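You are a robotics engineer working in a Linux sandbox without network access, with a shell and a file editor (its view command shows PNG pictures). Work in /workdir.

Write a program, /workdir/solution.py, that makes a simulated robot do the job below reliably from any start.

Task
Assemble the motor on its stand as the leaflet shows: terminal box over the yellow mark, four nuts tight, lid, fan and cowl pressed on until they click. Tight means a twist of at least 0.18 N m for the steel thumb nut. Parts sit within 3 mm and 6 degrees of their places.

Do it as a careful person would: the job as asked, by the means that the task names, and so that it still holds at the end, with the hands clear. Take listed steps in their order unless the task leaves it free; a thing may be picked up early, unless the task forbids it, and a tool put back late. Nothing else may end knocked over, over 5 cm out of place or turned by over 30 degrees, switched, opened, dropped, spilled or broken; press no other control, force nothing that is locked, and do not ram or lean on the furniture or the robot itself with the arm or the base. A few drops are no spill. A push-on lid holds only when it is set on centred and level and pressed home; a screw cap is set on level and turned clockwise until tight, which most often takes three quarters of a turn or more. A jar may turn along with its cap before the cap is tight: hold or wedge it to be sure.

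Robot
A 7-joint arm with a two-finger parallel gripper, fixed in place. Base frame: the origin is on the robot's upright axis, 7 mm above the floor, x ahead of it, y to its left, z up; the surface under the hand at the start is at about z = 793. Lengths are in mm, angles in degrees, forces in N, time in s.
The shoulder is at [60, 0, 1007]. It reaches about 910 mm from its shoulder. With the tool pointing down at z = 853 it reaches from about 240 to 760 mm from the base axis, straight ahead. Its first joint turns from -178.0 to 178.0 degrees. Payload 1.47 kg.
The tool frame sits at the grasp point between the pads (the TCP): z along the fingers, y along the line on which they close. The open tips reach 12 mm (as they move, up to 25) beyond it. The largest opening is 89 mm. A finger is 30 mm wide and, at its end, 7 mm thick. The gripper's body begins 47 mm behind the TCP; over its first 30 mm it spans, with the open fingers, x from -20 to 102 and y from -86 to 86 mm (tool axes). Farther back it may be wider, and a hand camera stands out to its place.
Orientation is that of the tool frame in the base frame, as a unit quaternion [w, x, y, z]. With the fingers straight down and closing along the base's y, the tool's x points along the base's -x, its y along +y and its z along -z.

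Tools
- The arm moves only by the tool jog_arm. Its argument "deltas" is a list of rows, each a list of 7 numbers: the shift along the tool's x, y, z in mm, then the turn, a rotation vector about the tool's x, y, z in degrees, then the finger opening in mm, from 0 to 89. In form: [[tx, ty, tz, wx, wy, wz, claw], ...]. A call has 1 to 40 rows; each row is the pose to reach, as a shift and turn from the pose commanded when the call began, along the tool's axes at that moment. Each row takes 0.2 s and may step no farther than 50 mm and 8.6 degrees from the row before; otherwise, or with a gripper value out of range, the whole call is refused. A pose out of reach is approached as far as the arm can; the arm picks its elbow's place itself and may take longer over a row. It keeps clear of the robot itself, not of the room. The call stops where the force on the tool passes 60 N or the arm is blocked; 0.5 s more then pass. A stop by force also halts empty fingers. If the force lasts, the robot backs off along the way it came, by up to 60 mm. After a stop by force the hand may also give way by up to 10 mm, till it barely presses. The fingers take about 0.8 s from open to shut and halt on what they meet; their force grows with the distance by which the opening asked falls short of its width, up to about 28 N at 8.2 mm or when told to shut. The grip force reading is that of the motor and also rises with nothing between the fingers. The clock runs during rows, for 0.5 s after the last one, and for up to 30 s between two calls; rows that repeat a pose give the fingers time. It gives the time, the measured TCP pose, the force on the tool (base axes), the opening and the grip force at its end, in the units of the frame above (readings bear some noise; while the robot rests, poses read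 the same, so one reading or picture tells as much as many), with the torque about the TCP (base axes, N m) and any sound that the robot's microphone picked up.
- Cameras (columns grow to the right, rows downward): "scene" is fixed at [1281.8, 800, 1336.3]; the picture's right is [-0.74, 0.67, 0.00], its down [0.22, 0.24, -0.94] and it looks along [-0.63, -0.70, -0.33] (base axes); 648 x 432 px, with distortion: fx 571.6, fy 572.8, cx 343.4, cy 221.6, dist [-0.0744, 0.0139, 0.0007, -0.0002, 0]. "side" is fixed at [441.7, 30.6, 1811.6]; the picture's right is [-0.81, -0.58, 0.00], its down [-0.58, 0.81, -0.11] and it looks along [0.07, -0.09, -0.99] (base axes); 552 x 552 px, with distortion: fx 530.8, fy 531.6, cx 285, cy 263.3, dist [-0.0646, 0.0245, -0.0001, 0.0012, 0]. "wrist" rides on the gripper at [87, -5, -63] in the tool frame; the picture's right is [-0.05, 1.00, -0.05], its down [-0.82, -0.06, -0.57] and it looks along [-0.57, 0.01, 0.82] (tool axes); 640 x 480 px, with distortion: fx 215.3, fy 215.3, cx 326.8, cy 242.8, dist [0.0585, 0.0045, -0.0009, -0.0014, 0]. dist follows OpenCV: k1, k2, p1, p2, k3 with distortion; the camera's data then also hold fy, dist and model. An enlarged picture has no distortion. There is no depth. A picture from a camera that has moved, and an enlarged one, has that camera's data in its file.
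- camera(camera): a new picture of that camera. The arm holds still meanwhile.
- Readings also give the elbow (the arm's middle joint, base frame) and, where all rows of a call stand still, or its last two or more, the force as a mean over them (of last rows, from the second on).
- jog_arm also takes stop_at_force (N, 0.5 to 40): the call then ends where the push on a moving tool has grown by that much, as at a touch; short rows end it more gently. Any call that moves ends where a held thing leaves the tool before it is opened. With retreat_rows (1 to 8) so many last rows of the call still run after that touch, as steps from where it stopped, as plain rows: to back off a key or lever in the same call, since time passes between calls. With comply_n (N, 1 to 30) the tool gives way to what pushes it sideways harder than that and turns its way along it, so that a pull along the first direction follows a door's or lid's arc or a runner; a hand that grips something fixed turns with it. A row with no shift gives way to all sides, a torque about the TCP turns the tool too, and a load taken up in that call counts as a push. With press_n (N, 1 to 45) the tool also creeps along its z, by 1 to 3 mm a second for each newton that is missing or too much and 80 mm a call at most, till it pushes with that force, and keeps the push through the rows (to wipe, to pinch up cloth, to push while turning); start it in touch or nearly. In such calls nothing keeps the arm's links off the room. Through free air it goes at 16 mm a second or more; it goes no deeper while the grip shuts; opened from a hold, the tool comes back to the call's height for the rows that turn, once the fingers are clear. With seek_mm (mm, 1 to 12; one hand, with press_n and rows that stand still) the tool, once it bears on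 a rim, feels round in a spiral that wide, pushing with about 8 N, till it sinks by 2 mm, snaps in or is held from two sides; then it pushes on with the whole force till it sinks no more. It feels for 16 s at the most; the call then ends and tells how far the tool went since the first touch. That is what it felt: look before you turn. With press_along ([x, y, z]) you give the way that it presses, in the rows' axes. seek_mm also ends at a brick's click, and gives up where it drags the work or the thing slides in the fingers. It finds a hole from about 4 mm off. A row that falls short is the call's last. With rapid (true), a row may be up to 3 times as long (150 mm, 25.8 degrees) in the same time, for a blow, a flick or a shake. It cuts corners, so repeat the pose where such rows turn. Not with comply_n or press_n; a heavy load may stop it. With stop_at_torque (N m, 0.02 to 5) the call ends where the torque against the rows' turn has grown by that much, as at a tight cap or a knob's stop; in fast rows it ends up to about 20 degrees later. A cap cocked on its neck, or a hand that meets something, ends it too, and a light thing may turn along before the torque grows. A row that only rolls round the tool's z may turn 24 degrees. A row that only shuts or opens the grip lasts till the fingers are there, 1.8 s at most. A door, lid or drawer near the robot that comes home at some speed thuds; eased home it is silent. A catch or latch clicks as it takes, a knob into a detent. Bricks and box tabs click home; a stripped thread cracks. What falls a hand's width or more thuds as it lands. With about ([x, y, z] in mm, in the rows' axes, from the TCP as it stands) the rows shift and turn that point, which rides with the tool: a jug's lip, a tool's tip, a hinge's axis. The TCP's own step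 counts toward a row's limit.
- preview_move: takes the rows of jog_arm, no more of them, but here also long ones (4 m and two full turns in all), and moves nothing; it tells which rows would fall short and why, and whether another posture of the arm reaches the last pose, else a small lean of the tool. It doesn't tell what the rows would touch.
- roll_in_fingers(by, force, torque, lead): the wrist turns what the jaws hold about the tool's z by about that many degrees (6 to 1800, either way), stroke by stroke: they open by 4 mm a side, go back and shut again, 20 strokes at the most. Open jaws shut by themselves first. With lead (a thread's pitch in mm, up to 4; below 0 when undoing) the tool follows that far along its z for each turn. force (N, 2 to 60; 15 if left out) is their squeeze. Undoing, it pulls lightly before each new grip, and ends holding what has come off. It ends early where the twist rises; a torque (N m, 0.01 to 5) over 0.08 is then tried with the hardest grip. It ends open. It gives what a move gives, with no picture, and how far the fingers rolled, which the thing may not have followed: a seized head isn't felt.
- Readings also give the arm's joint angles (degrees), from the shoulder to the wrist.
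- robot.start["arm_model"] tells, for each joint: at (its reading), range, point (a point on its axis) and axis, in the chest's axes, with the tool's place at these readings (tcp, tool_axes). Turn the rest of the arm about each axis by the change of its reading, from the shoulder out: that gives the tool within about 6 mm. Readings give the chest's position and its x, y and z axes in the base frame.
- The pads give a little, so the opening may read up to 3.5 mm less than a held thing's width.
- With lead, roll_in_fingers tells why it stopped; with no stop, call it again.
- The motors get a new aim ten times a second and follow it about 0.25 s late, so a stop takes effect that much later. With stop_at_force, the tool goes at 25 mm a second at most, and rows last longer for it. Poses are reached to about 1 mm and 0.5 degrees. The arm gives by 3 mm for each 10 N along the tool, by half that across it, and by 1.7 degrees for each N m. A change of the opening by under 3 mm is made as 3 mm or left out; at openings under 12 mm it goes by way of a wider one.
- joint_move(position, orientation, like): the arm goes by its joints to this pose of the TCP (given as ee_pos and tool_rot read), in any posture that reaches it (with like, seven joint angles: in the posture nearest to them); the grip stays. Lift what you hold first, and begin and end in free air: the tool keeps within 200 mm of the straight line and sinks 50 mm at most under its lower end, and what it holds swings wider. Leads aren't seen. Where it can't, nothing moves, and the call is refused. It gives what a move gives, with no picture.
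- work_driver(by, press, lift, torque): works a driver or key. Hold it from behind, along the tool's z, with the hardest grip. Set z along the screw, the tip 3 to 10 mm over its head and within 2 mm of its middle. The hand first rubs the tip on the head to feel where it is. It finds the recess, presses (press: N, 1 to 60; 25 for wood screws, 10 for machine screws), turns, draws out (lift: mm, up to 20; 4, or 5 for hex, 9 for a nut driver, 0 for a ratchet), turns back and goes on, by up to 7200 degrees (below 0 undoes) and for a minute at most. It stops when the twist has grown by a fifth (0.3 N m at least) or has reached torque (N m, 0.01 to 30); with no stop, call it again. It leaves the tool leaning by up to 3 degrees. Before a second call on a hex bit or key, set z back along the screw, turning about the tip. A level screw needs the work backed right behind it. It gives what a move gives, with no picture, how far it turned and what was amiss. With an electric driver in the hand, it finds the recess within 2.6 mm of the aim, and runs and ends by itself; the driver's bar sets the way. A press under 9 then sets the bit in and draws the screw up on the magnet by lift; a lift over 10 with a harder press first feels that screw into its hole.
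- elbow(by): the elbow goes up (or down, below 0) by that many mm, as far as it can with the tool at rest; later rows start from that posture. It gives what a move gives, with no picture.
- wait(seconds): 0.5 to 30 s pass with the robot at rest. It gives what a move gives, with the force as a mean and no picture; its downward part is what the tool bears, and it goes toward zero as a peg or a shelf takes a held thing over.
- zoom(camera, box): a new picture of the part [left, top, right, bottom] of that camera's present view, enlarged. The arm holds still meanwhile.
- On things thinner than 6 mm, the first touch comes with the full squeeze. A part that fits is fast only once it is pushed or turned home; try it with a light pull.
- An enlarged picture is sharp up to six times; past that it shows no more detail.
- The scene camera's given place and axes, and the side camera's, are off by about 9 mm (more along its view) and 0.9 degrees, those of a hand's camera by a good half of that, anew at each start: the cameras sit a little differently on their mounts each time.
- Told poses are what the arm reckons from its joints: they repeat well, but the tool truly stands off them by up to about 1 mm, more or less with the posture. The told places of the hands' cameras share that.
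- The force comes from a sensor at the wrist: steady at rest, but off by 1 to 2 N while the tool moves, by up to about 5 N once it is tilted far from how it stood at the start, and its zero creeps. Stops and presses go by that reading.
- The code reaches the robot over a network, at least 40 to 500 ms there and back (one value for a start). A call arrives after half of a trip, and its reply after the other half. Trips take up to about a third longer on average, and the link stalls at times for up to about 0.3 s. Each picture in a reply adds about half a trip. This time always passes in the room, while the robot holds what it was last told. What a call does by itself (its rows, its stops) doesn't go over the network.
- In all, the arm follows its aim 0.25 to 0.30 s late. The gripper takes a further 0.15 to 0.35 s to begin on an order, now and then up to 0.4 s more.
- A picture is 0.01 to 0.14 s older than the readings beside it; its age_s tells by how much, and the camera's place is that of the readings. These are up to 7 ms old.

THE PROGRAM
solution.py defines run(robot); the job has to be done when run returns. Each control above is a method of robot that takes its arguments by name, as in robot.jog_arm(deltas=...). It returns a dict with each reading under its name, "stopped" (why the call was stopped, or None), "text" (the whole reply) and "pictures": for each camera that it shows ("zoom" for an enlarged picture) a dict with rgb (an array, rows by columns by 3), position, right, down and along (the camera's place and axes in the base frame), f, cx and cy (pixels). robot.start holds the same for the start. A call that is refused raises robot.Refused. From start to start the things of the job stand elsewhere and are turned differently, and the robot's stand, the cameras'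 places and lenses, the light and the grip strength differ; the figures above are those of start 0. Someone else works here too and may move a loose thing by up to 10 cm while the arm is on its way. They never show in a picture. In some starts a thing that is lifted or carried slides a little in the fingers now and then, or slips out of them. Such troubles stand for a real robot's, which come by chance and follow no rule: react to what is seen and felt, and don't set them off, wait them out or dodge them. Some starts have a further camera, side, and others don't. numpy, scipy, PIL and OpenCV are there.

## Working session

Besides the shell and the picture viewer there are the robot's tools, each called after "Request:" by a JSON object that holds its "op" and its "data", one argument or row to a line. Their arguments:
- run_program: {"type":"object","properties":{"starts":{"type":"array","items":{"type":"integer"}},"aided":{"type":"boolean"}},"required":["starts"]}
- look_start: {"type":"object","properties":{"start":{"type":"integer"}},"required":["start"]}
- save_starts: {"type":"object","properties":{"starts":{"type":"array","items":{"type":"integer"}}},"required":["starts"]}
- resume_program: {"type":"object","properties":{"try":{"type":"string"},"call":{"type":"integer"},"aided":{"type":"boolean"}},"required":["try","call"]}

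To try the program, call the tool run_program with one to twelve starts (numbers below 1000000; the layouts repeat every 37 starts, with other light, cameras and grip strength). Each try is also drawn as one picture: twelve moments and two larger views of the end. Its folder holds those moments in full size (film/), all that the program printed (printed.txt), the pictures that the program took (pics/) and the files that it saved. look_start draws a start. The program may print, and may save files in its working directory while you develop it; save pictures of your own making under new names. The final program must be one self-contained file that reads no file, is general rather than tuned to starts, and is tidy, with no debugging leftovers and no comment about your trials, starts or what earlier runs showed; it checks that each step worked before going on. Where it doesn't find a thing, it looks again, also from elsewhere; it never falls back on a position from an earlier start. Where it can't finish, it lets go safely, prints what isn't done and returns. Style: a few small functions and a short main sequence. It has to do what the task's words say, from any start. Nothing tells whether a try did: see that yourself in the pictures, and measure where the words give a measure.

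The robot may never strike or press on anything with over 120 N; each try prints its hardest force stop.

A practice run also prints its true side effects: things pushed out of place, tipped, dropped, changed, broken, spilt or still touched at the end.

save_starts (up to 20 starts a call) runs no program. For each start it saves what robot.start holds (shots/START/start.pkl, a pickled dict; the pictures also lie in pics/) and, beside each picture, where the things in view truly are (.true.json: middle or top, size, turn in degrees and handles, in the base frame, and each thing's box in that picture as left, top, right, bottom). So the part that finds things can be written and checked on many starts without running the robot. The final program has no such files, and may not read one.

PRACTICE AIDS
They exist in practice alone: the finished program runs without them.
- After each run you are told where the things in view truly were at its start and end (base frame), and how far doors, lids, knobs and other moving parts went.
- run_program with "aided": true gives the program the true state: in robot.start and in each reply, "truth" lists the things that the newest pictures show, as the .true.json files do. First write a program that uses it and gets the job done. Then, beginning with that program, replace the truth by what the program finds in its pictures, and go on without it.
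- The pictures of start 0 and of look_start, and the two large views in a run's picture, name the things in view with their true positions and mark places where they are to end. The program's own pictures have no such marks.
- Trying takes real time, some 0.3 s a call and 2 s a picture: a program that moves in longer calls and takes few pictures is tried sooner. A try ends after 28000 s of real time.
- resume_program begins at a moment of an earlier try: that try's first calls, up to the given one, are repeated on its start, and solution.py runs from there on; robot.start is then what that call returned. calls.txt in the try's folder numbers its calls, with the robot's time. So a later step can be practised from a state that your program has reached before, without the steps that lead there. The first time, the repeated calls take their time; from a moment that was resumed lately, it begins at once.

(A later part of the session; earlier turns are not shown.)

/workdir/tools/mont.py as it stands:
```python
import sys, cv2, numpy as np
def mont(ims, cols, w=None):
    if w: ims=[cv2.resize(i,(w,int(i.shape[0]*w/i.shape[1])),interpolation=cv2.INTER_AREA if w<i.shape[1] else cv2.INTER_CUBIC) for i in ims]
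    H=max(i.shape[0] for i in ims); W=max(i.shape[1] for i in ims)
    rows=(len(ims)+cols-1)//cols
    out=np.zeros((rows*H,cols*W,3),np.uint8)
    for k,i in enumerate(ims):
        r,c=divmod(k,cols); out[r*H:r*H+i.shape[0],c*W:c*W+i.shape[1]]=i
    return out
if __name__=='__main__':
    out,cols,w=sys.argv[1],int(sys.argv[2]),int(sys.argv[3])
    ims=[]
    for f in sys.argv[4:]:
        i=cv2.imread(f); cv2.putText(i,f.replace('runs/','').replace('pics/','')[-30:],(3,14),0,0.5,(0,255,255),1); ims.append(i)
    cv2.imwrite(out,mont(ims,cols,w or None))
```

View /workdir/tmp/m.png

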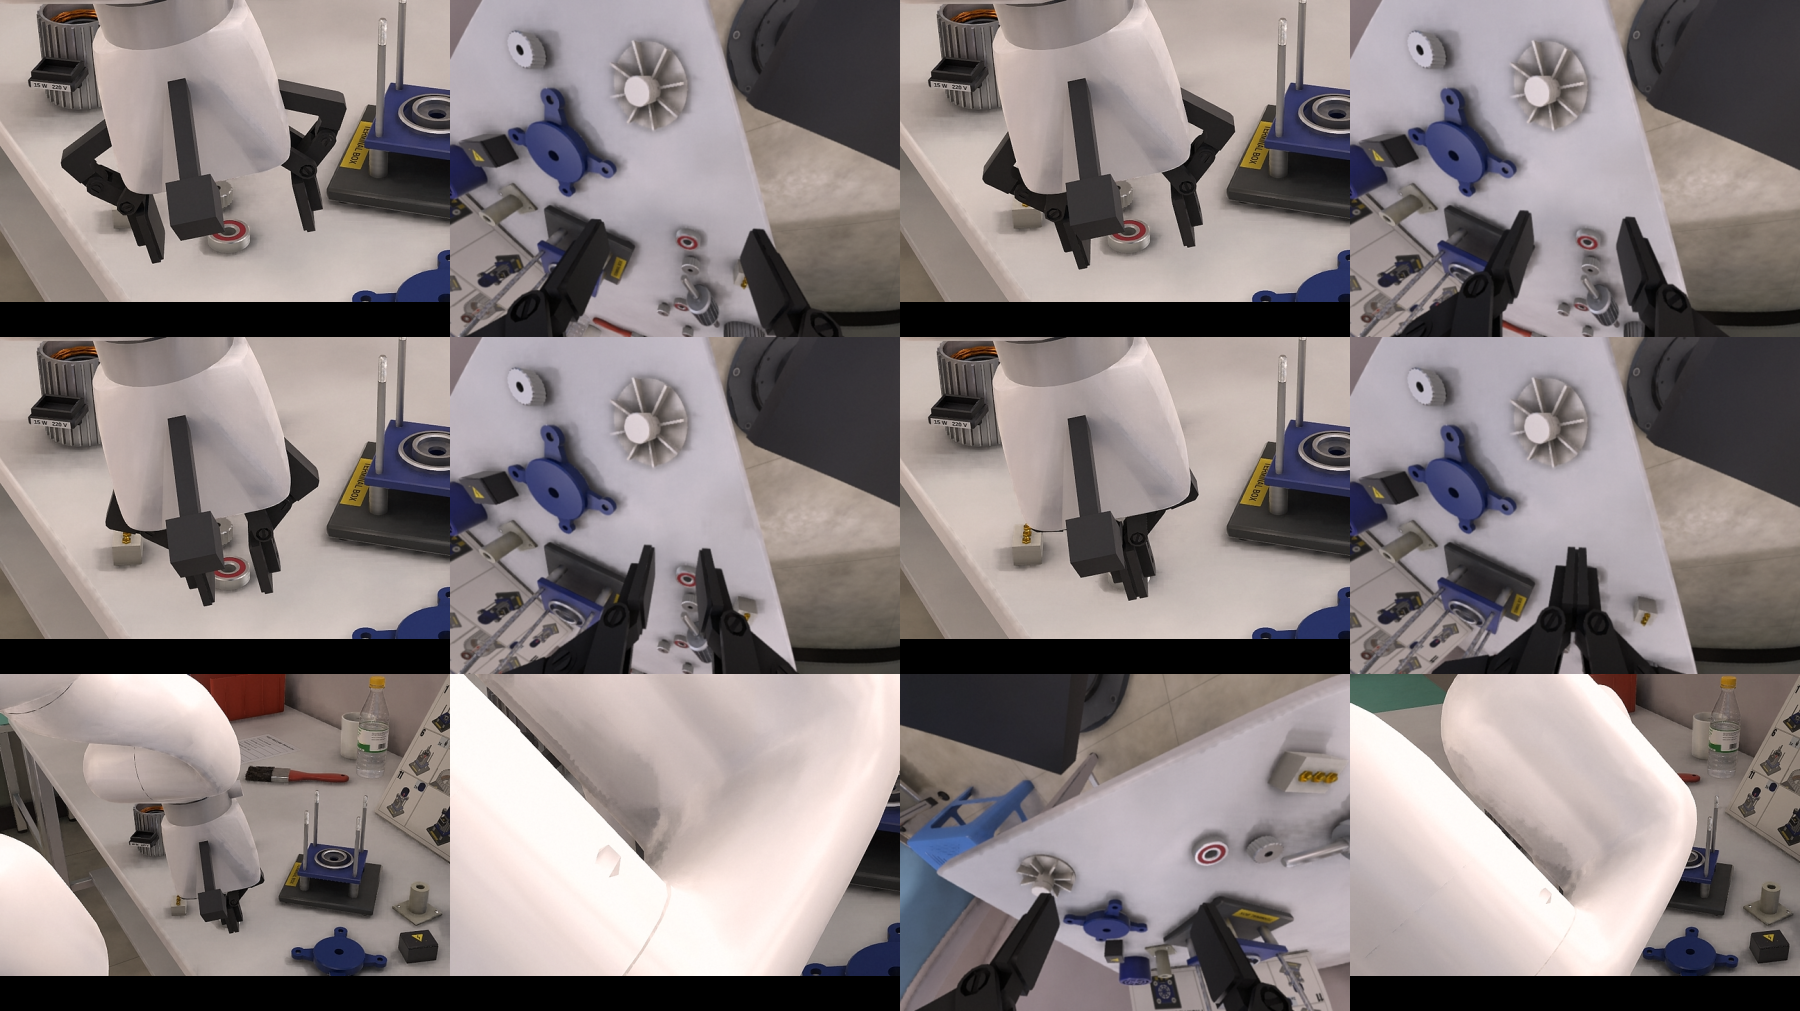

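```bash
cd /workdir && cat > tools/meas.py <<'E'
import numpy as np, cv2, json, pickle, sys
from scipy.spatial.transform import Rotation as Rot
from scipy.optimize import least_squares
from mont import mont
np.set_printoptions(precision=2, suppress=True, linewidth=160)
def rz(a): return Rot.from_euler('z',a,degrees=True).as_matrix()
def load(run,n):
    import glob
    f=glob.glob(f'/workdir/runs/{run}*/pics/{n:03d}_*.json')[0]
    p={k:(np.array(v) if isinstance(v,list) else v) for k,v in json.load(open(f)).items()}; p['rgb']=cv2.imread(f[:-4]+'png')[...,::-1].copy(); return p
class V:
    def __init__(s,p,cam):
        s.p=p; s.cam=cam; s.A0=Rot.from_matrix(np.stack([p['right'],p['down'],p['along']],1)).as_matrix(); s.im=cv2.GaussianBlur(p['rgb'].astype(np.float32),(0,0),0.8); s.fix(np.zeros(6))
    def fix(s,c): s.A=s.A0@Rot.from_rotvec(np.radians(c[3:])).as_matrix(); s.o=s.p['position']+s.A0@c[:3]; return s
    def proj(s,P):
        p=s.p; d=(P-s.o)@s.A; x=d[...,0]/d[...,2]; y=d[...,1]/d[...,2]
        k=p.get('dist',np.zeros(5)); r=x*x+y*y; q=1+k[0]*r+k[1]*r*r
        return np.stack([(x*q+2*k[2]*x*y+k[3]*(r+2*x*x))*p['f']+p['cx'],(y*q+k[2]*(r+2*y*y)+2*k[3]*x*y)*p.get('fy',p['f'])+p['cy']],-1)
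    def ray(s,u): return s.A@np.array([(u[0]-s.p['cx'])/s.p['f'],(u[1]-s.p['cy'])/s.p['f'],1])
    def at(s,u,z): d=s.ray(u); return s.o+d*(z-s.o[2])/d[2]
    def samp(s,u): u=u.astype(np.float32); return cv2.remap(s.im,u[...,0],u[...,1],cv2.INTER_LINEAR,borderMode=cv2.BORDER_REPLICATE)
    def ortho(s,c,R,half,res):
        g=np.arange(-half,half,res); x,y=np.meshgrid(g,-g); u=s.proj(c+x[...,None]*R[:,0]+y[...,None]*R[:,1]).astype(np.float32)
        return cv2.remap(s.p['rgb'][...,::-1].copy(),u[...,0],u[...,1],cv2.INTER_CUBIC)
def tri(*obs):
    M=np.zeros((3,3)); b=np.zeros(3)
    for v,u in obs:
        d=v.ray(u); d/=np.linalg.norm(d); Q=np.eye(3)-np.outer(d,d); M+=Q; b+=Q@v.o
    return np.linalg.solve(M,b)
def circ(r,z,c=(0,0),side=0,eye=None,n=48,span=70):
    if side: a0=np.arctan2(eye[1]-c[1],eye[0]-c[0])+(np.pi if side<0 else 0); a=a0+np.radians(np.linspace(-span,span,n//2))
    else: a=np.arange(n)*2*np.pi/n+0.01
    return np.stack([c[0]+r*np.cos(a),c[1]+r*np.sin(a),z+0*a,-np.sin(a),np.cos(a),0*a],1)
def seg(a,b,n=12):
    a=np.array(a,float);b=np.array(b,float); t=np.linspace(.1,.9,n)[:,None]
    return np.hstack([a+(b-a)*t,0*t+(b-a)/np.linalg.norm(b-a)])
def poly(P,z,n=12): return np.vstack([seg([*P[i-1],z],[*P[i],z],n) for i in range(len(P))])
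def rect(x0,x1,y0,y1,z,n=12): return poly([(x0,y0),(x1,y0),(x1,y1),(x0,y1)],z,n)
def sil(r,z0,z1,eye,c=(0,0),n=10):
    d=eye[:2]-c; a0=np.arctan2(d[1],d[0]); b=np.arccos(min(1,r/np.linalg.norm(d)))
    return np.vstack([seg([c[0]+r*np.cos(a),c[1]+r*np.sin(a),z0],[c[0]+r*np.cos(a),c[1]+r*np.sin(a),z1],n) for a in(a0-b,a0+b)])
class D(dict):
    __getattr__=dict.__getitem__
def frame(q): return np.array([q.x,q.y,q.z]), rz(q.yaw)@Rot.from_euler('yx',[q.get('pitch',0),q.get('roll',0)],degrees=True).as_matrix()
def pts(model,q,v):
    if v.cam+'0' in q: v.fix(np.array([q[v.cam+str(i)] for i in range(6)]))
    c,R=frame(q); E=model(q,(v.o-c)@R); P=c+E[:,:3]@R.T
    return P,E[:,3:]@R.T
def fit(model,q,free,views,ranges=(3,2,1,.6,.4,.4),prior=3):
    q=D(q); x0=np.array([q[k] for k in free],float)
    for rg in ranges:
        obs=[]
        for v in views:
            P,T=pts(model,q,v); u=v.proj(P); t=v.proj(P+0.1*T)-u; n=np.stack([-t[:,1],t[:,0]],1); n/=np.linalg.norm(n,axis=1)[:,None]+1e-9
            sc=v.p['f']/((P-v.o)@v.A[:,2]); k=np.linspace(-1,1,41); U=u[:,None]+n[:,None]*(k[None]*rg*sc[:,None])[...,None]
            g=np.linalg.norm(v.samp(U+.7*n[:,None])-v.samp(U-.7*n[:,None]),axis=2); i=(g*(1-.5*k*k)).argmax(1); ar=np.arange(len(i))
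            for _ in range(5): i=np.clip(i,1,39); i=i+np.stack([g[ar,i-1],g[ar,i]+1e-3,g[ar,i+1]]).argmax(0)-1
            H,W=v.im.shape[:2]
            ok=(i>0)&(i<40)&(g[ar,i]>3)&(u[:,0]>3)&(u[:,0]<W-3)&(u[:,1]>3)&(u[:,1]<H-3)
            obs.append((U[ar,i],n*(ok/sc*np.minimum(1,np.sqrt(g[ar,i]/15)))[:,None]))
        def res(x):
            q.update(zip(free,x))
            return np.concatenate([((v.proj(pts(model,q,v)[0])-u)*n).sum(1) for v,(u,n) in zip(views,obs)]+[(x-x0)/prior*0.03])
        r=least_squares(res,[q[k] for k in free],loss='cauchy',f_scale=rg/4,max_nfev=15); res(r.x)
    f=r.fun[np.abs(r.fun)>1e-9]; print('n',len(f),'med',np.median(np.abs(f)).round(3),{k:round(float(q[k]),2) for k in free})
    return q
def draw(model,q,views,out='/workdir/tmp/m.png',cols=3,w=None):
    ims=[]
    for v in views:
        im=v.p['rgb'][...,::-1].copy()
        for u in v.proj(pts(model,q,v)[0]):
            if np.abs(u).max()<3000: cv2.circle(im,tuple((u*16).astype(int)),12,(0,255,0),-1,cv2.LINE_AA,4)
        ims.append(im)
    if out: cv2.imwrite(out,mont(ims,cols,w))
    return ims
E
cat > tools/m_stand0.py <<'E'
from meas import *
v={n:V(load('004',n),'w') for n in (4,6,11,14)}; v[16]=V(load('004',16),'s')
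O={'lab1':{4:(396,41),6:(828,97)},'lab2':{4:(363,70),6:(846,134)},'lab3':{4:(463,201),6:(1008,71)},'lab4':{4:(496,180),6:(996,29),16:(1447,856)},
'p1':{4:(335,66),6:(808,177),14:(155,738),16:(1537,707)},'p2':{4:(486,262),6:(1047,87),11:(1535,85),16:(1491,807)},
'ring':{4:(318,245),6:(968,246),11:(1616,245),14:(319,723),16:(1620,758)},'in':{4:(320,252),6:(967,254),11:(1615,250),14:(318,733),16:(1620,750)},
's1':{4:(336,210),6:(738,343)},'s2':{4:(536,440),6:(1074,234),11:(1493,232)},'b1':{4:(533,225)}}
off={4:(0,0),6:(648,0),11:(1296,0),14:(0,480),16:(1296,480)}
for k,o in O.items():
    if len(o)>1: print(k,(tri(*[(v[n],np.subtract(u,off[n])) for n,u in o.items()])-[295,491,795])@rz(-92))
for n in (4,6,11,14): print(n,[((v[n].at(np.subtract(o[n],off[n]),795+(10 if 'lab' in k else 144 if k[0]=='s' else 42))-[295,491,795])@rz(-92))[:2] for k,o in O.items() if n in o])
E
cd tools && python3 m_stand0.py
```

```text
lab1 [ 33.87 -64.45  22.82]
lab2 [ 33.8  -49.22  22.54]
lab3 [-33.6  -48.6   22.16]
lab4 [-42.22 -69.43 -35.88]
p1 [ 25.32 -19.97  91.02]
p2 [-57.44 -26.08 -21.6 ]
ring [ 0.67  0.55 47.27]
in [ 0.32  0.46 52.47]
s1 [ 35.96 -35.36 148.77]
s2 [-46.23 -10.64 107.8 ]
4 [array([ 32.12, -64.99]), array([ 32.09, -48.9 ]), array([-38.95, -48.46]), array([-40.02, -64.37]), array([ 43.69, -43.5 ]), array([-51.96, -42.24]), array([-3.42,  3.96]), array([-6.27,  5.33]), array([ 34.44, -34.04]), array([-38.41, -33.42]), array([-49.91, -64.33])]
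6 [array([ 37.72, -63.62]), array([ 37.55, -47.51]), array([-33.78, -46.68]), array([-34.38, -62.7 ]), array([ 48.65, -42.45]), array([-44.28, -41.3 ]), array([2.28, 5.23]), array([3.89, 8.37]), array([ 39.46, -33.41]), array([-34.82, -32.84])]
11 [array([-44.47,  43.28]), array([ 2.27, -4.49]), array([ 2.62, -6.67]), array([-35.41,  33.94])]
14 [array([-50.69,  44.23]), array([-3.29, -2.56]), array([-6.9 , -5.03])]
```

```bash
cd /workdir/tools && cat > m_stand.py <<'E'
from meas import *
S=pickle.load(open('/workdir/runs/005_start26/shots.pkl','rb'))
W=[V(load('004',n),'w') for n in (4,6,9,11,14)]+[V(s['pic'],'w') for s in S if s['tag']=='stand' and s['cam']=='wrist']
SC=[V(load('004',16),'s')]
q=dict(x=295,y=491,z=795,yaw=-92,r1=28,z1=42,r2=19.5,r3=16.5,z2=47,rh=7,zh=42,lx=35,ly0=-64,ly1=-48,lz=10,px=45,py=45,pz=38,sx=36,sy=36,sr=3,sz=144,st=2,r0=26,bx=66,by0=-70,by1=70,bz=10,r4=29,z4=41,pz0=32,lr=6)
for c in 'ws':
    for i in range(6): q[c+str(i)]=0
def m0(q,e): return np.vstack([circ(q.rh,q.zh),rect(-q.px,q.px,-q.py,q.py,q.pz)]+[sil(q.sr,50,120,e,(a*q.sx,b*q.sy)) for a in(-1,1) for b in (-1,1)]+[rect(-q.lx,q.lx,q.ly0,q.ly1,q.lz if e[1]<0 else 1e4)])
q['w1']=-3
cam=['w%d'%i for i in range(6)]
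q=fit(m0,q,['x','y','w0','w1'],W,(6,5,4,3))
q=fit(m0,q,['x','y','yaw','zh','rh','px','py','pz','sx','sy','lx','ly0','ly1','lz']+cam,W,(4,3,3,2,2,1,1))
def m1(q,e): return np.vstack([m0(q,e),circ(q.r2,q.z2),circ(q.r3,q.z2),circ(q.r0,q.z1),circ(q.r4,q.z4,side=-1,eye=e,span=100)]+[circ(q.st,q.sz,(a*q.sx,b*q.sy),n=12) for a in(-1,1) for b in (-1,1)])
q=fit(m1,q,['r2','r3','z2','r0','z1','sz','st','r4','z4'],W,(2,2,1,1,.6))
q=fit(m1,q,['r2','r3','z2','r0','z1','sz','st','r4','z4','x','y','yaw','zh','rh','px','py','pz','sx','sy','sr','lx','ly0','ly1','lz']+cam,W,(1,.6,.6))
q=fit(m1,q,['s3','s4'],SC,(10,8,5,3,2))
q=fit(m1,q,['s%d'%i for i in range(6)],SC,(3,2,1,.6))
pickle.dump(dict(q),open('q.pkl','wb'))
draw(m1,q,[W[0],W[1],W[7],W[9],V(load('004',15),'w')]+SC)
E
python3 m_stand.py
```

```text
n 2427 med 0.919 {'x': 295.25, 'y': 490.58, 'w0': 0.46, 'w1': -2.18}
n 2868 med 0.101 {'x': 295.65, 'y': 490.47, 'yaw': -92.36, 'zh': 50.58, 'rh': 6.81, 'px': 46.36, 'py': 46.36, 'pz': 45.95, 'sx': 36.98, 'sy': 36.97, 'lx': 35.24, 'ly0': -67.28, 'ly1': -51.03, 'lz': 13.26, 'w0': 0.57, 'w1': -4.13, 'w2': -0.98, 'w3': -0.33, 'w4': -0.07, 'w5': -0.24}
n 4689 med 0.12 {'r2': 18.99, 'r3': 16.65, 'z2': 47.54, 'r0': 27.22, 'z1': 42.08, 'sz': 143.98, 'st': 2.04, 'r4': 28.62, 'z4': 39.81}
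n 5022 med 0.117 {'r2': 18.95, 'r3': 16.61, 'z2': 47.5, 'r0': 27.53, 'z1': 42.86, 'sz': 143.66, 'st': 2.03, 'r4': 28.55, 'z4': 40.0, 'x': 295.66, 'y': 490.49, 'yaw': -92.39, 'zh': 50.57, 'rh': 6.8, 'px': 46.25, 'py': 46.2, 'pz': 45.99, 'sx': 36.89, 'sy': 36.9, 'sr': 2.97, 'lx': 35.17, 'ly0': -67.1, 'ly1': -50.9, 'lz': 13.34, 'w0': 0.69, 'w1': -4.47, 'w2': -0.45, 'w3': -0.41, 'w4': -0.1, 'w5': -0.21}
n 315 med 0.545 {'s3': 0.18, 's4': 0.03}
n 246 med 0.123 {'s0': 1.83, 's1': 8.19, 's2': -7.14, 's3': 0.73, 's4': -0.12, 's5': -0.11}
```

View /workdir/tmp/m.png

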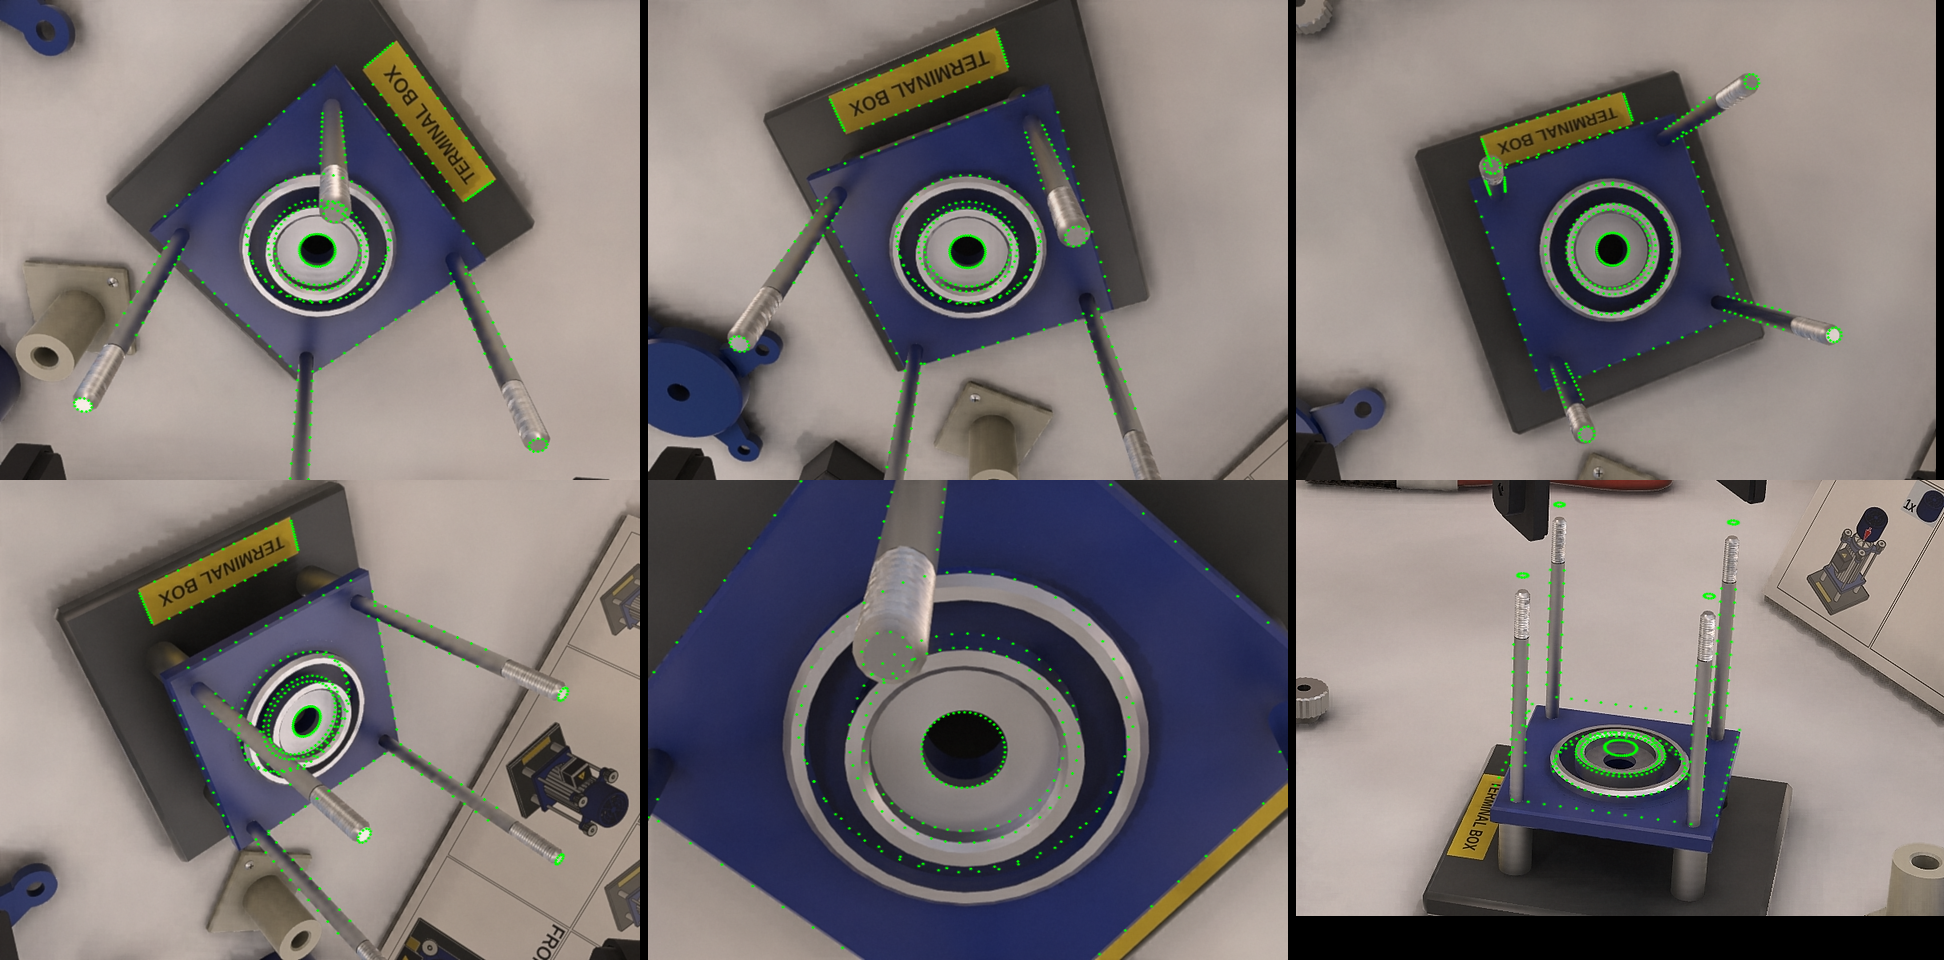

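```bash
cd /workdir/tools && cat > m_stand2.py <<'E'
from meas import *
S=pickle.load(open('/workdir/runs/005_start26/shots.pkl','rb'))
W=[V(load('004',n),'w') for n in (4,6,9,11,14,15)]+[V(s['pic'],'w') for s in S if s['tag']=='stand' and s['cam']=='wrist']
SC=[V(load('004',16),'s')]
q=D(pickle.load(open('q.pkl','rb'))); q.update(z1=50,z2=56,z4=49,r0=26,r4=29,r2=18.5,r3=16,bz=12,bx=66,by1=62,r5=28,r6=15.2,z6=55)
def m1(q,e): return np.vstack([circ(q.rh,q.zh),rect(-q.px,q.px,-q.px,q.px,q.pz)]+[sil(q.sr,55,120,e,(a*q.sx,b*q.sx)) for a in(-1,1) for b in (-1,1)]+[rect(-q.lx,q.lx,q.ly0,q.ly1,q.lz if e[1]<0 else 1e4),circ(q.r2,q.z2),circ(q.r3,q.z2),circ(q.r0,q.z1),circ(q.r4,q.z4)]+[circ(q.st,q.sz,(a*q.sx,b*q.sx),n=12) for a in(-1,1) for b in (-1,1)])
cam=['w%d'%i for i in range(6)]
q=fit(m1,q,['r2','r3','z2','r0','z1','sz','st','r4','z4'],W,(1.5,1,1,.6))
q=fit(m1,q,['r2','r3','z2','r0','z1','sz','st','r4','z4','x','y','yaw','zh','rh','px','pz','sx','sr','lx','ly0','ly1','lz']+cam,W,(1,.6,.6))
for i in range(6): q['s%d'%i]=0
v=SC[0]; c,R=frame(q)
P=c+np.array([[37,-37,144],[-37,-37,144],[37,37,144],[-37,37,144],[0,0,50.5],[-35,-67,13]])@R.T; U=np.array([(1559,519),(1522,592),(1731,538),(1707,614),(1620,763),(1447,856)])-[1296,480]
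r=least_squares(lambda x:np.r_[(v.fix(x).proj(P)-U).ravel(),x/[9,9,9,1,1,1]],np.zeros(6)); print(r.x,r.fun)
for i in range(6): q['s%d'%i]=r.x[i]
q=fit(m1,q,['s%d'%i for i in range(6)],SC,(2,1,.6))
pickle.dump(dict(q),open('q2.pkl','wb'))
for v in W: fit(m1,q,['x','y','z','yaw'],[v],(1,.6,.4))
m2=lambda q,e: rect(-q.bx,q.bx,q.by0,q.by1,q.bz)
q=fit(m2,dict(q,by0=-76,by1=64),['bx','by0','by1','bz'],W,(5,4,3,2,1))
draw(lambda q,e:np.vstack([m1(q,e),m2(q,e)]),q,[W[5],W[8]]+SC)
E
python3 m_stand2.py
```

```text
n 5861 med 0.09 {'r2': 19.15, 'r3': 16.47, 'z2': 55.45, 'r0': 25.84, 'z1': 52.43, 'sz': 143.67, 'st': 2.03, 'r4': 29.46, 'z4': 50.01}
n 6186 med 0.087 {'r2': 19.12, 'r3': 16.45, 'z2': 55.46, 'r0': 25.81, 'z1': 52.44, 'sz': 143.54, 'st': 2.03, 'r4': 29.5, 'z4': 50.25, 'x': 295.67, 'y': 490.47, 'yaw': -92.38, 'zh': 50.58, 'rh': 6.79, 'px': 46.17, 'pz': 46.01, 'sx': 36.85, 'sr': 2.96, 'lx': 35.12, 'ly0': -67.03, 'ly1': -50.85, 'lz': 13.38, 'w0': 0.63, 'w1': -4.48, 'w2': -0.15, 'w3': -0.42, 'w4': -0.08, 'w5': -0.22}
[-192.19  505.72  182.4    34.86   14.17   -3.16] [-11.38  17.76  19.25 -22.94  -2.07  14.71   1.52 -30.13  -6.56  17.11  -0.46   2.47 -21.35  56.19  20.27  34.86  14.17  -3.16]
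n 287 med 0.157 {'s0': -188.17, 's1': 507.47, 's2': 181.77, 's3': 34.78, 's4': 14.08, 's5': -3.99}
n 444 med 0.037 {'x': 295.63, 'y': 490.5, 'z': 795.15, 'yaw': -92.38}
n 439 med 0.037 {'x': 295.65, 'y': 490.4, 'z': 795.15, 'yaw': -92.36}
n 393 med 0.039 {'x': 295.59, 'y': 490.41, 'z': 794.84, 'yaw': -92.41}
n 386 med 0.039 {'x': 295.73, 'y': 490.42, 'z': 795.03, 'yaw': -92.4}
n 400 med 0.039 {'x': 295.65, 'y': 490.41, 'z': 795.06, 'yaw': -92.35}
n 282 med 0.069 {'x': 295.62, 'y': 490.19, 'z': 795.26, 'yaw': -92.33}
n 437 med 0.043 {'x': 295.71, 'y': 490.61, 'z': 795.04, 'yaw': -92.35}
n 452 med 0.043 {'x': 295.63, 'y': 490.43, 'z': 795.07, 'yaw': -92.42}
n 458 med 0.04 {'x': 295.78, 'y': 489.92, 'z': 794.81, 'yaw': -92.45}
n 441 med 0.042 {'x': 295.6, 'y': 490.57, 'z': 794.97, 'yaw': -92.36}
n 429 med 0.045 {'x': 295.54, 'y': 490.55, 'z': 794.82, 'yaw': -92.33}
n 405 med 0.042 {'x': 295.76, 'y': 490.39, 'z': 794.99, 'yaw': -92.4}
n 401 med 0.039 {'x': 295.66, 'y': 490.54, 'z': 794.85, 'yaw': -92.37}
n 460 med 0.038 {'x': 295.88, 'y': 490.53, 'z': 794.98, 'yaw': -92.31}
n 457 med 0.04 {'x': 295.75, 'y': 490.7, 'z': 794.85, 'yaw': -92.39}
n 625 med 0.155 {'bx': 65.91, 'by0': -74.92, 'by1': 70.0, 'bz': 10.62}
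```

View /workdir/tmp/m.png

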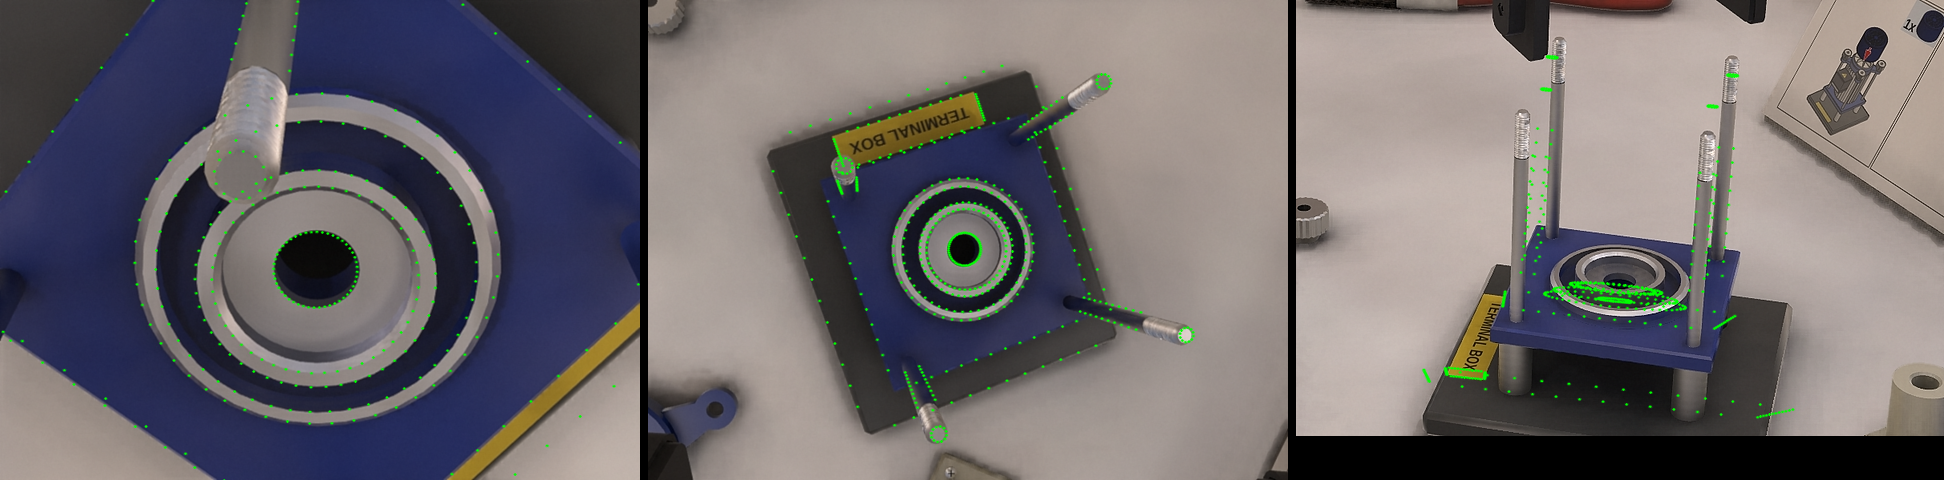

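```bash
cd /workdir/tools && cat > m_parts.py <<'E'
from meas import *
S=pickle.load(open('/workdir/runs/005_start26/shots.pkl','rb'))
q0=D(pickle.load(open('q2.pkl','rb')))
v=V(load('004',16),'s'); c,R=frame(q0)
P=c+np.array([[-37,-37,144],[37,-37,144],[-37,37,144],[37,37,144],[0,0,50.5],[35,-67,13]])@R.T; U=np.array([(1559,519),(1522,592),(1731,538),(1707,614),(1620,763),(1447,856)])-[1296,480]
r=least_squares(lambda x:np.r_[(v.fix(x).proj(P)-U).ravel(),x/[9,9,9,1,1,1]],np.zeros(6)); print(r.x)
cam={**{'w%d'%i:q0['w%d'%i] for i in range(6)},**{'s%d'%i:r.x[i] for i in range(6)}}
ims=[]
def go(name,model,n,q,free,extra=[],rg=(2,1.5,1,.7,.5,.4)):
    print(name); W=[V(load('004',k),'w') for k in n[:2]]+[V(s['pic'],'w') for s in S if s['tag']==name and s['cam']=='wrist']; sc=[V(load('004',n[2]),'s')]
    q={'z':795,**cam,**q}
    q=fit(model,q,['x','y']+extra,W,rg[:3]); q=fit(model,q,['x','y']+extra+free,W,rg)
    q=fit(model,q,['s0','s1'],sc,(4,3,2,1,.6)); q=fit(model,q,['x','y','s0','s1']+extra+free,W+sc,rg[2:])
    ims.extend(draw(model,q,[W[0],sc[0]],None)); return q
go('bearing',lambda q,e:np.vstack([circ(q.r1,q.h),circ(q.r2,q.h),circ(q.r3,q.h3),circ(q.r4,q.h4,side=-1,eye=e),sil(q.r5,1,8,e)]),(21,25,27),dict(x=108,y=545,yaw=0,r1=12.4,r2=8,h=9,r3=5.2,h3=8,r4=14.9,h4=8.3,r5=15),['r1','r2','h','r3','h3','r4','r5'])
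go('nut',lambda q,e:np.vstack([circ(q.r1,q.h),circ(q.r2,q.h),circ(q.r3,q.h3,side=1,eye=e),sil(q.r5,6,15,e)]),(32,36,38),dict(x=129,y=587,yaw=0,r1=3.2,r2=11,h=16,r3=11.7,h3=5,r5=11.8),['r1','r2','h','h3','r5'])
def hexa(c,r,z): return poly([(c+r*np.cos(a),r*np.sin(a)) for a in np.arange(6)*np.pi/3],z,3)
go('board',lambda q,e:np.vstack([rect(-q.a,q.a,-q.b,q.b,q.h)]+[hexa(k*q.d,q.r,q.h2) for k in(-1,0,1)]+[circ(q.r3,q.h3,(k*q.d,0),n=10) for k in(-1,0,1)]),(43,47,49),dict(x=86,y=379,yaw=108,a=14,b=10,h=16,d=8.5,r=3.3,h2=18,r3=1.2,h3=21.7),['a','b','h','d','r','h2','r3','h3'],['yaw'])
go('lid',lambda q,e:np.vstack([rect(-q.a,q.a,-q.b,q.b,q.h),poly([(-q.t,q.t0),(q.t,q.t0),(0,q.t1)],q.h2)]),(54,58,60),dict(x=425,y=355,yaw=-157,a=20,b=16,h=25,t=7.5,t0=-6,t1=7,h2=26),['a','b','h','t','t0','t1','h2'],['yaw'])
def blades(q): return np.vstack([seg(rz(a)@[10,s*q.t,q.hb],rz(a)@[28,s*q.t,q.hb],6) for a in range(0,360,45) for s in(-1,1)])
go('fan',lambda q,e:np.vstack([circ(q.r1,q.h),circ(q.r2,q.h2,side=1,eye=e,span=100),sil(q.r3,13,23,e),blades(q)]),(65,69,71),dict(x=252,y=227,yaw=-16,r1=8.2,h=24,r2=29,h2=2,r3=9,t=.8,hb=12),['r1','h','r2','h2','r3','t','hb'],['yaw'])
go('cowl',lambda q,e:np.vstack([circ(q.r1,q.h1,side=-1,eye=e,span=100),circ(q.r2,q.h2),circ(q.r3,q.h2),circ(q.r4,q.h2),circ(q.r5,q.h2),circ(q.r6,q.h2),sil(q.r1,3,36,e),circ(q.r1,q.h0,side=1,eye=e)]),(76,80,82),dict(x=513,y=429,yaw=-167,r1=35.4,h1=37.5,r2=28.5,r3=23,r4=20.5,r5=15,r6=12.5,h2=39.5,h0=0),['r1','h1','r2','r3','r4','r5','r6','h2','h0'])
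go('shield',lambda q,e:np.vstack([circ(q.r1,q.h1),circ(q.r2,q.h2,side=-1,eye=e,span=100),circ(q.r2,q.h5,side=1,eye=e)]+[np.vstack([circ(q.r3,q.h3,(a*q.d,b*q.d),n=16),circ(q.r4,q.h3,(a*q.d,b*q.d),side=-1,eye=e,n=24),circ(q.r4,q.h4,(a*q.d,b*q.d),side=1,eye=e,n=24)]) for a in(-1,1) for b in(-1,1)]),(87,91,93),dict(x=327,y=313,yaw=-41,r1=6,h1=19,r2=32.5,h2=17.5,r3=4,h3=12,r4=9,h4=6,d=36.8,h5=6),['r1','h1','r2','h2','r3','h3','r4','h4','d','h5'],['yaw'])
def stator(q,e): return np.vstack([circ(q.r1,q.h1),circ(q.r2,q.h1),sil(q.r3,5,75,e),circ(q.r4,q.h4,side=-1,eye=e),rect(-q.a,q.a,q.c-q.b,q.c+q.b,q.h),rect(-q.a2,q.a2,q.c-q.b2,q.c+q.b2,q.h2),rect(-q.a3,q.a3,q.c-q.b3,q.c+q.b3,q.h2)])
go('stator',stator,(109,113,115),dict(x=-16.3,y=550,yaw=1,r1=30.5,r2=33,h1=80,r3=35,r4=20.5,h4=60,a=20,b=16,c=-53.5,h=40,a2=14.7,b2=10.7,a3=17.5,b3=13.5,h2=46),['r1','r2','h1','r3','r4','h4','a','b','c','h','a2','b2','a3','b3','h2'],['yaw'])
def rotor(q,e): return np.vstack([sil(q.r1,-18,18,e),sil(q.r2,35,65,e),sil(q.r2,-65,-35,e),circ(q.r1,q.h1,side=1,eye=e),circ(q.r1,q.h2,side=1,eye=e),circ(4.3,69,side=-1 if e[2]>69 else 1,eye=e),circ(4.3,-69,side=-1 if e[2]<-69 else 1,eye=e)])
go('rotor',rotor,(98,102,104),dict(x=98,y=474,z=813.4,yaw=135,pitch=90,r1=18.3,r2=5,h1=19,h2=-19),['r1','r2','h1','h2'],['yaw','z'],(5,3,2,1,.7,.5))
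cv2.imwrite('../tmp/m.png',mont(ims[6:],4,480))
E
python3 m_parts.py | awk '/^n/{l=$0;next}{print l; print}END{print l}'
```

```text
[  3.05  -4.39 -13.71   0.34  -0.21  -0.21]

bearing
n 398 med 0.055 {'x': 129.96, 'y': 586.41, 's0': 4.01, 's1': -3.51, 'r1': 3.34, 'r2': 10.88, 'h': 15.37, 'h3': 5.01, 'r5': 10.61}
board
n 402 med 0.046 {'x': 86.47, 'y': 378.63, 's0': 4.19, 's1': -4.26, 'yaw': 107.55, 'a': 14.13, 'b': 10.05, 'h': 16.66, 'd': 8.52, 'r': 3.31, 'h2': 18.68, 'r3': 1.04, 'h3': 21.22}
lid
n 227 med 0.026 {'x': 425.87, 'y': 354.45, 's0': 2.41, 's1': -4.69, 'yaw': -157.38, 'a': 20.3, 'b': 16.24, 'h': 23.83, 't': 8.06, 't0': -7.04, 't1': 7.09, 'h2': 25.72}
fan
n 494 med 0.1 {'x': 252.57, 'y': 226.29, 's0': 3.14, 's1': -4.67, 'yaw': -16.44, 'r1': 9.03, 'h': 22.39, 'r2': 29.06, 'h2': 1.34, 'r3': 9.08, 't': 0.82, 'hb': 9.81}
cowl
n 823 med 0.065 {'x': 513.62, 'y': 428.56, 's0': 1.89, 's1': -4.34, 'r1': 35.47, 'h1': 37.32, 'r2': 28.97, 'r3': 23.59, 'r4': 20.45, 'r5': 15.07, 'r6': 11.96, 'h2': 38.81, 'h0': -1.1}
shield
n 700 med 0.042 {'x': 327.31, 'y': 313.1, 's0': 2.92, 's1': -4.39, 'yaw': -40.82, 'r1': 5.95, 'h1': 18.15, 'r2': 33.03, 'h2': 16.58, 'r3': 3.73, 'h3': 12.12, 'r4': 8.95, 'h4': 5.99, 'd': 36.94, 'h5': 5.98}
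stator
n 1575 med 0.099 {'x': -16.35, 'y': 549.68, 's0': 4.32, 's1': -3.42, 'yaw': 0.8, 'r1': 29.86, 'r2': 33.03, 'h1': 79.24, 'r3': 35.39, 'r4': 22.25, 'h4': 59.63, 'a': 20.17, 'b': 16.72, 'c': -54.08, 'h': 39.31, 'a2': 14.36, 'b2': 11.57, 'a3': 18.75, 'b3': 14.54, 'h2': 45.73}
rotor
n 1045 med 0.109 {'x': 98.69, 'y': 473.98, 's0': 4.23, 's1': -3.18, 'yaw': 134.98, 'z': 812.54, 'r1': 18.58, 'r2': 4.84, 'h1': 20.02, 'h2': -14.03}/workdir/tools/meas.py:40: RuntimeWarning: invalid value encountered in arccos
  d=eye[:2]-c; a0=np.arctan2(d[1],d[0]); b=np.arccos(min(1,r/np.linalg.norm(d)))
```

View /workdir/tmp/m.png

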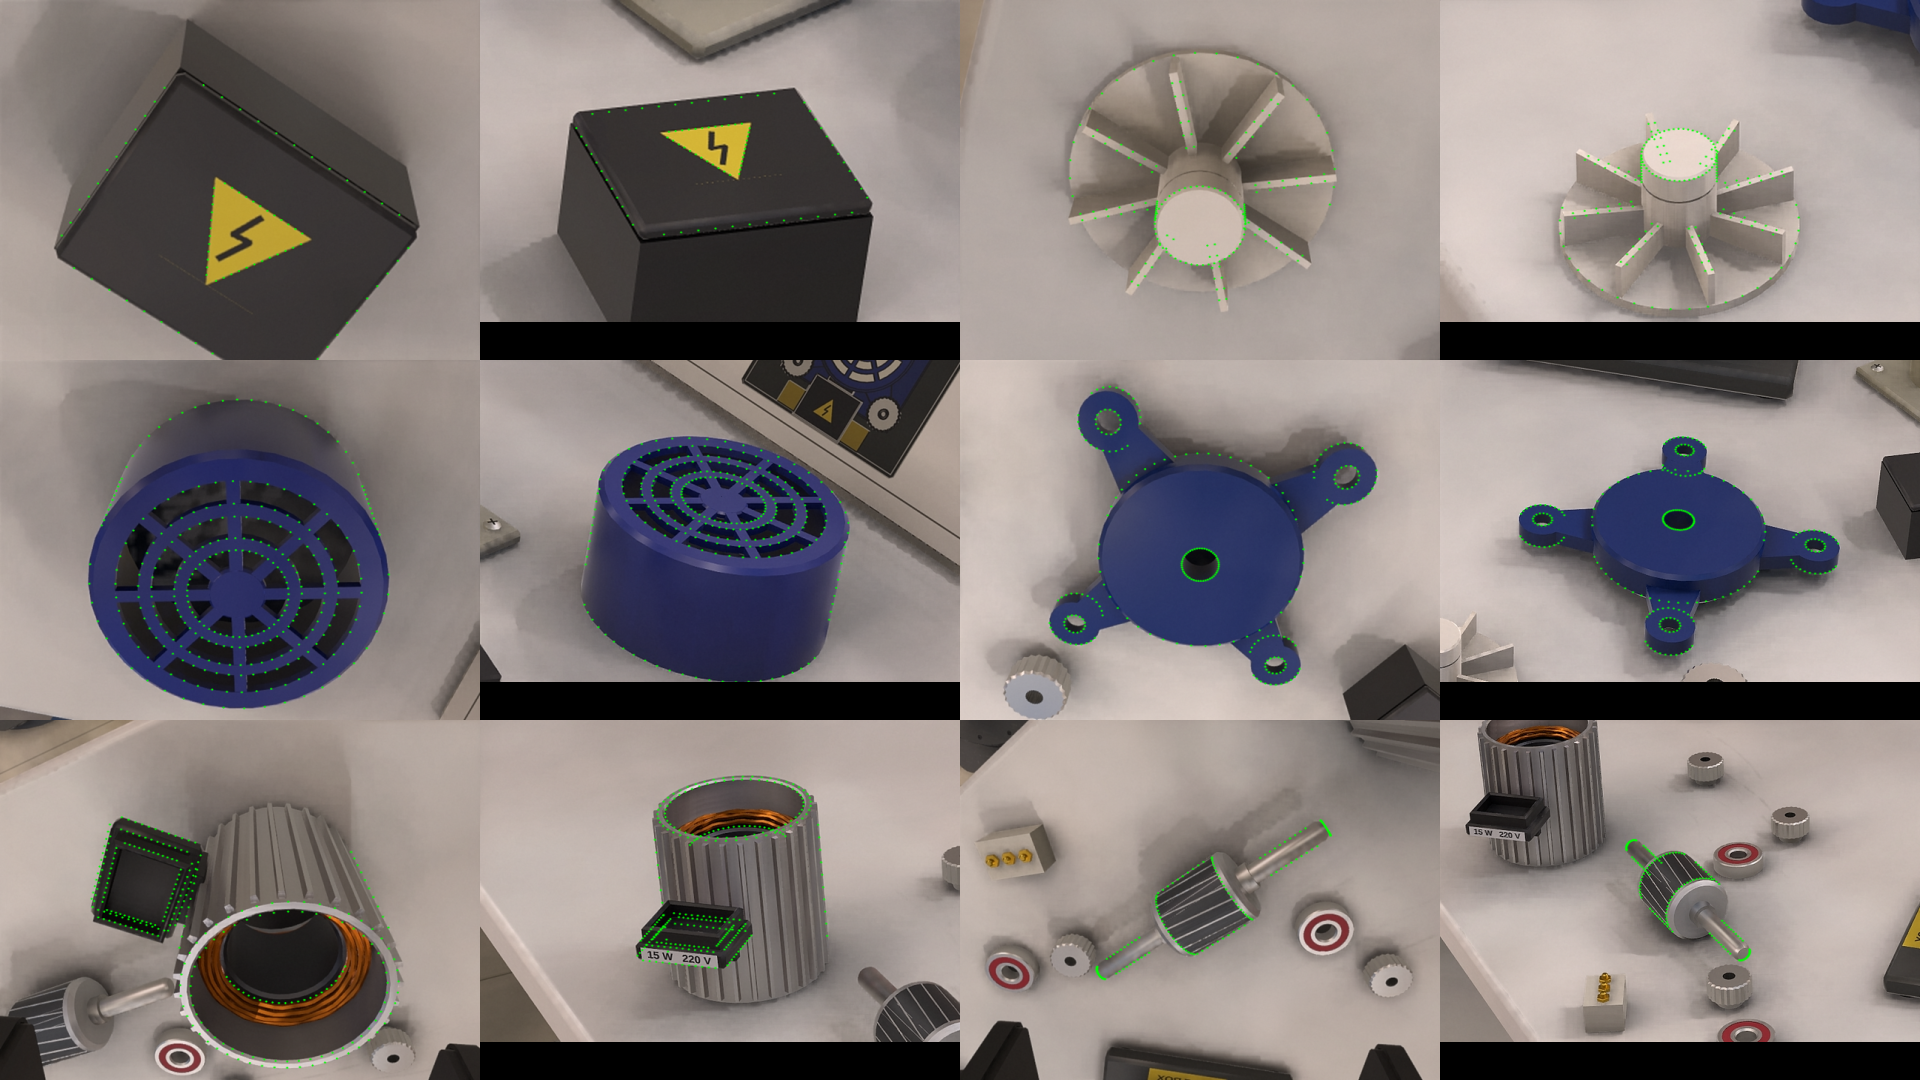

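```bash
cd /workdir/tools && cat > m_p2.py <<'E'
from meas import *
S=pickle.load(open('/workdir/runs/005_start26/shots.pkl','rb'))
q0=D(pickle.load(open('q2.pkl','rb'))); w=np.array([q0['w%d'%i] for i in range(6)]); sc=np.array([4.2,-3.4,-13.71,0.34,-0.21,-0.21])
def grid(im,half,res,step=10,gam=1):
    im=(255*(im/255.)**gam).astype(np.uint8)
    for k in range(-half//step*step,half+1,step):
        p=int(round((k+half)/res)); 
        for j in range(0,im.shape[0],6):
            if 0<=p<im.shape[0]: im[j,p]=(0,255,0); im[p,j]=(0,255,0)
        cv2.putText(im,str(k),(p-8,im.shape[0]//2+int(24/res)),0,.4,(0,0,255)); cv2.putText(im,str(-k),(0,p+4),0,.4,(0,0,255))
    return im
Rv=[V(s['pic'],'w').fix(w) for s in S if s['tag']=='rotor' and s['cam']=='wrist']
R=rz(135); ims=[grid(v.ortho(np.array([98.7,474,812.6]),R,75,.16),75,.16)[300:640] for v in Rv]
a=mont(ims,2)
St=[V(load('004',k),'w').fix(w) for k in (109,113)]+[V(s['pic'],'w').fix(w) for s in S if s['tag']=='stator' and s['cam']=='wrist']+[V(load('004',115),'s').fix(sc)]
def stator(q,e): return np.vstack([rect(-q.a,q.a,q.c-q.b,q.c+q.b,q.h),rect(-q.a2,q.a2,q.c-q.b2,q.c+q.b2,q.h2),rect(-q.a3,q.a3,q.c-q.b3,q.c+q.b3,q.h2)])
for v in St: v.im=255*(v.im/255)**.5*2
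q=fit(stator,dict(x=-16.35,y=549.68,z=794.3,yaw=.8,a=20,b=16,c=-53,h=45,a2=14.7,b2=10.7,a3=17.5,b3=13.5,h2=50),['a','b','c','h','a2','b2','a3','b3','h2','yaw'],St,(1.5,1,.7,.5,.5))
b=mont([grid(v.ortho(np.array([-16.35,549.68,794.3+q.h2])+rz(.8)@[0,-53,0],rz(.8),30,.128),30,.128,gam=.5) for v in St[:4]],4)
side=[grid(St[-1].ortho(np.array([-16.35,549.68,794.3+40])+rz(.8)@[0,y,0],rz(.8)@np.array([[1,0,0],[0,0,-1],[0,1,0]]),30,.128),30,.128,gam=.5) for y in(-69,-66)]
c=mont(side+[cv2.resize((255*(i/255.)**.5).astype(np.uint8),(469,352)) for i in draw(stator,q,[St[1],St[-1]],None)],4)
cv2.imwrite('../tmp/m.png',np.vstack([x[:,:1870] for x in(a,b,c)]))
E
python3 m_p2.py; python3 m_parts.py 2>/dev/null| sed -n 2,7p
```

```text
n 876 med 0.132 {'a': 19.88, 'b': 16.1, 'c': -52.86, 'h': 45.07, 'a2': 14.65, 'b2': 10.57, 'a3': 17.37, 'b3': 13.54, 'h2': 52.21, 'yaw': 0.5}
bearing
n 368 med 0.206 {'x': 108.75, 'y': 544.31}
n 385 med 0.022 {'x': 108.75, 'y': 544.35, 'r1': 12.21, 'r2': 8.01, 'h': 8.82, 'r3': 6.06, 'h3': 8.83, 'r4': 14.55, 'r5': 14.27}
n 131 med 0.161 {'s0': 4.82, 's1': -5.05}
n 505 med 0.035 {'x': 108.75, 'y': 544.35, 's0': 4.96, 's1': -4.91, 'r1': 12.22, 'r2': 8.01, 'h': 8.81, 'r3': 6.06, 'h3': 8.79, 'r4': 14.56, 'r5': 14.25}
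nut
```

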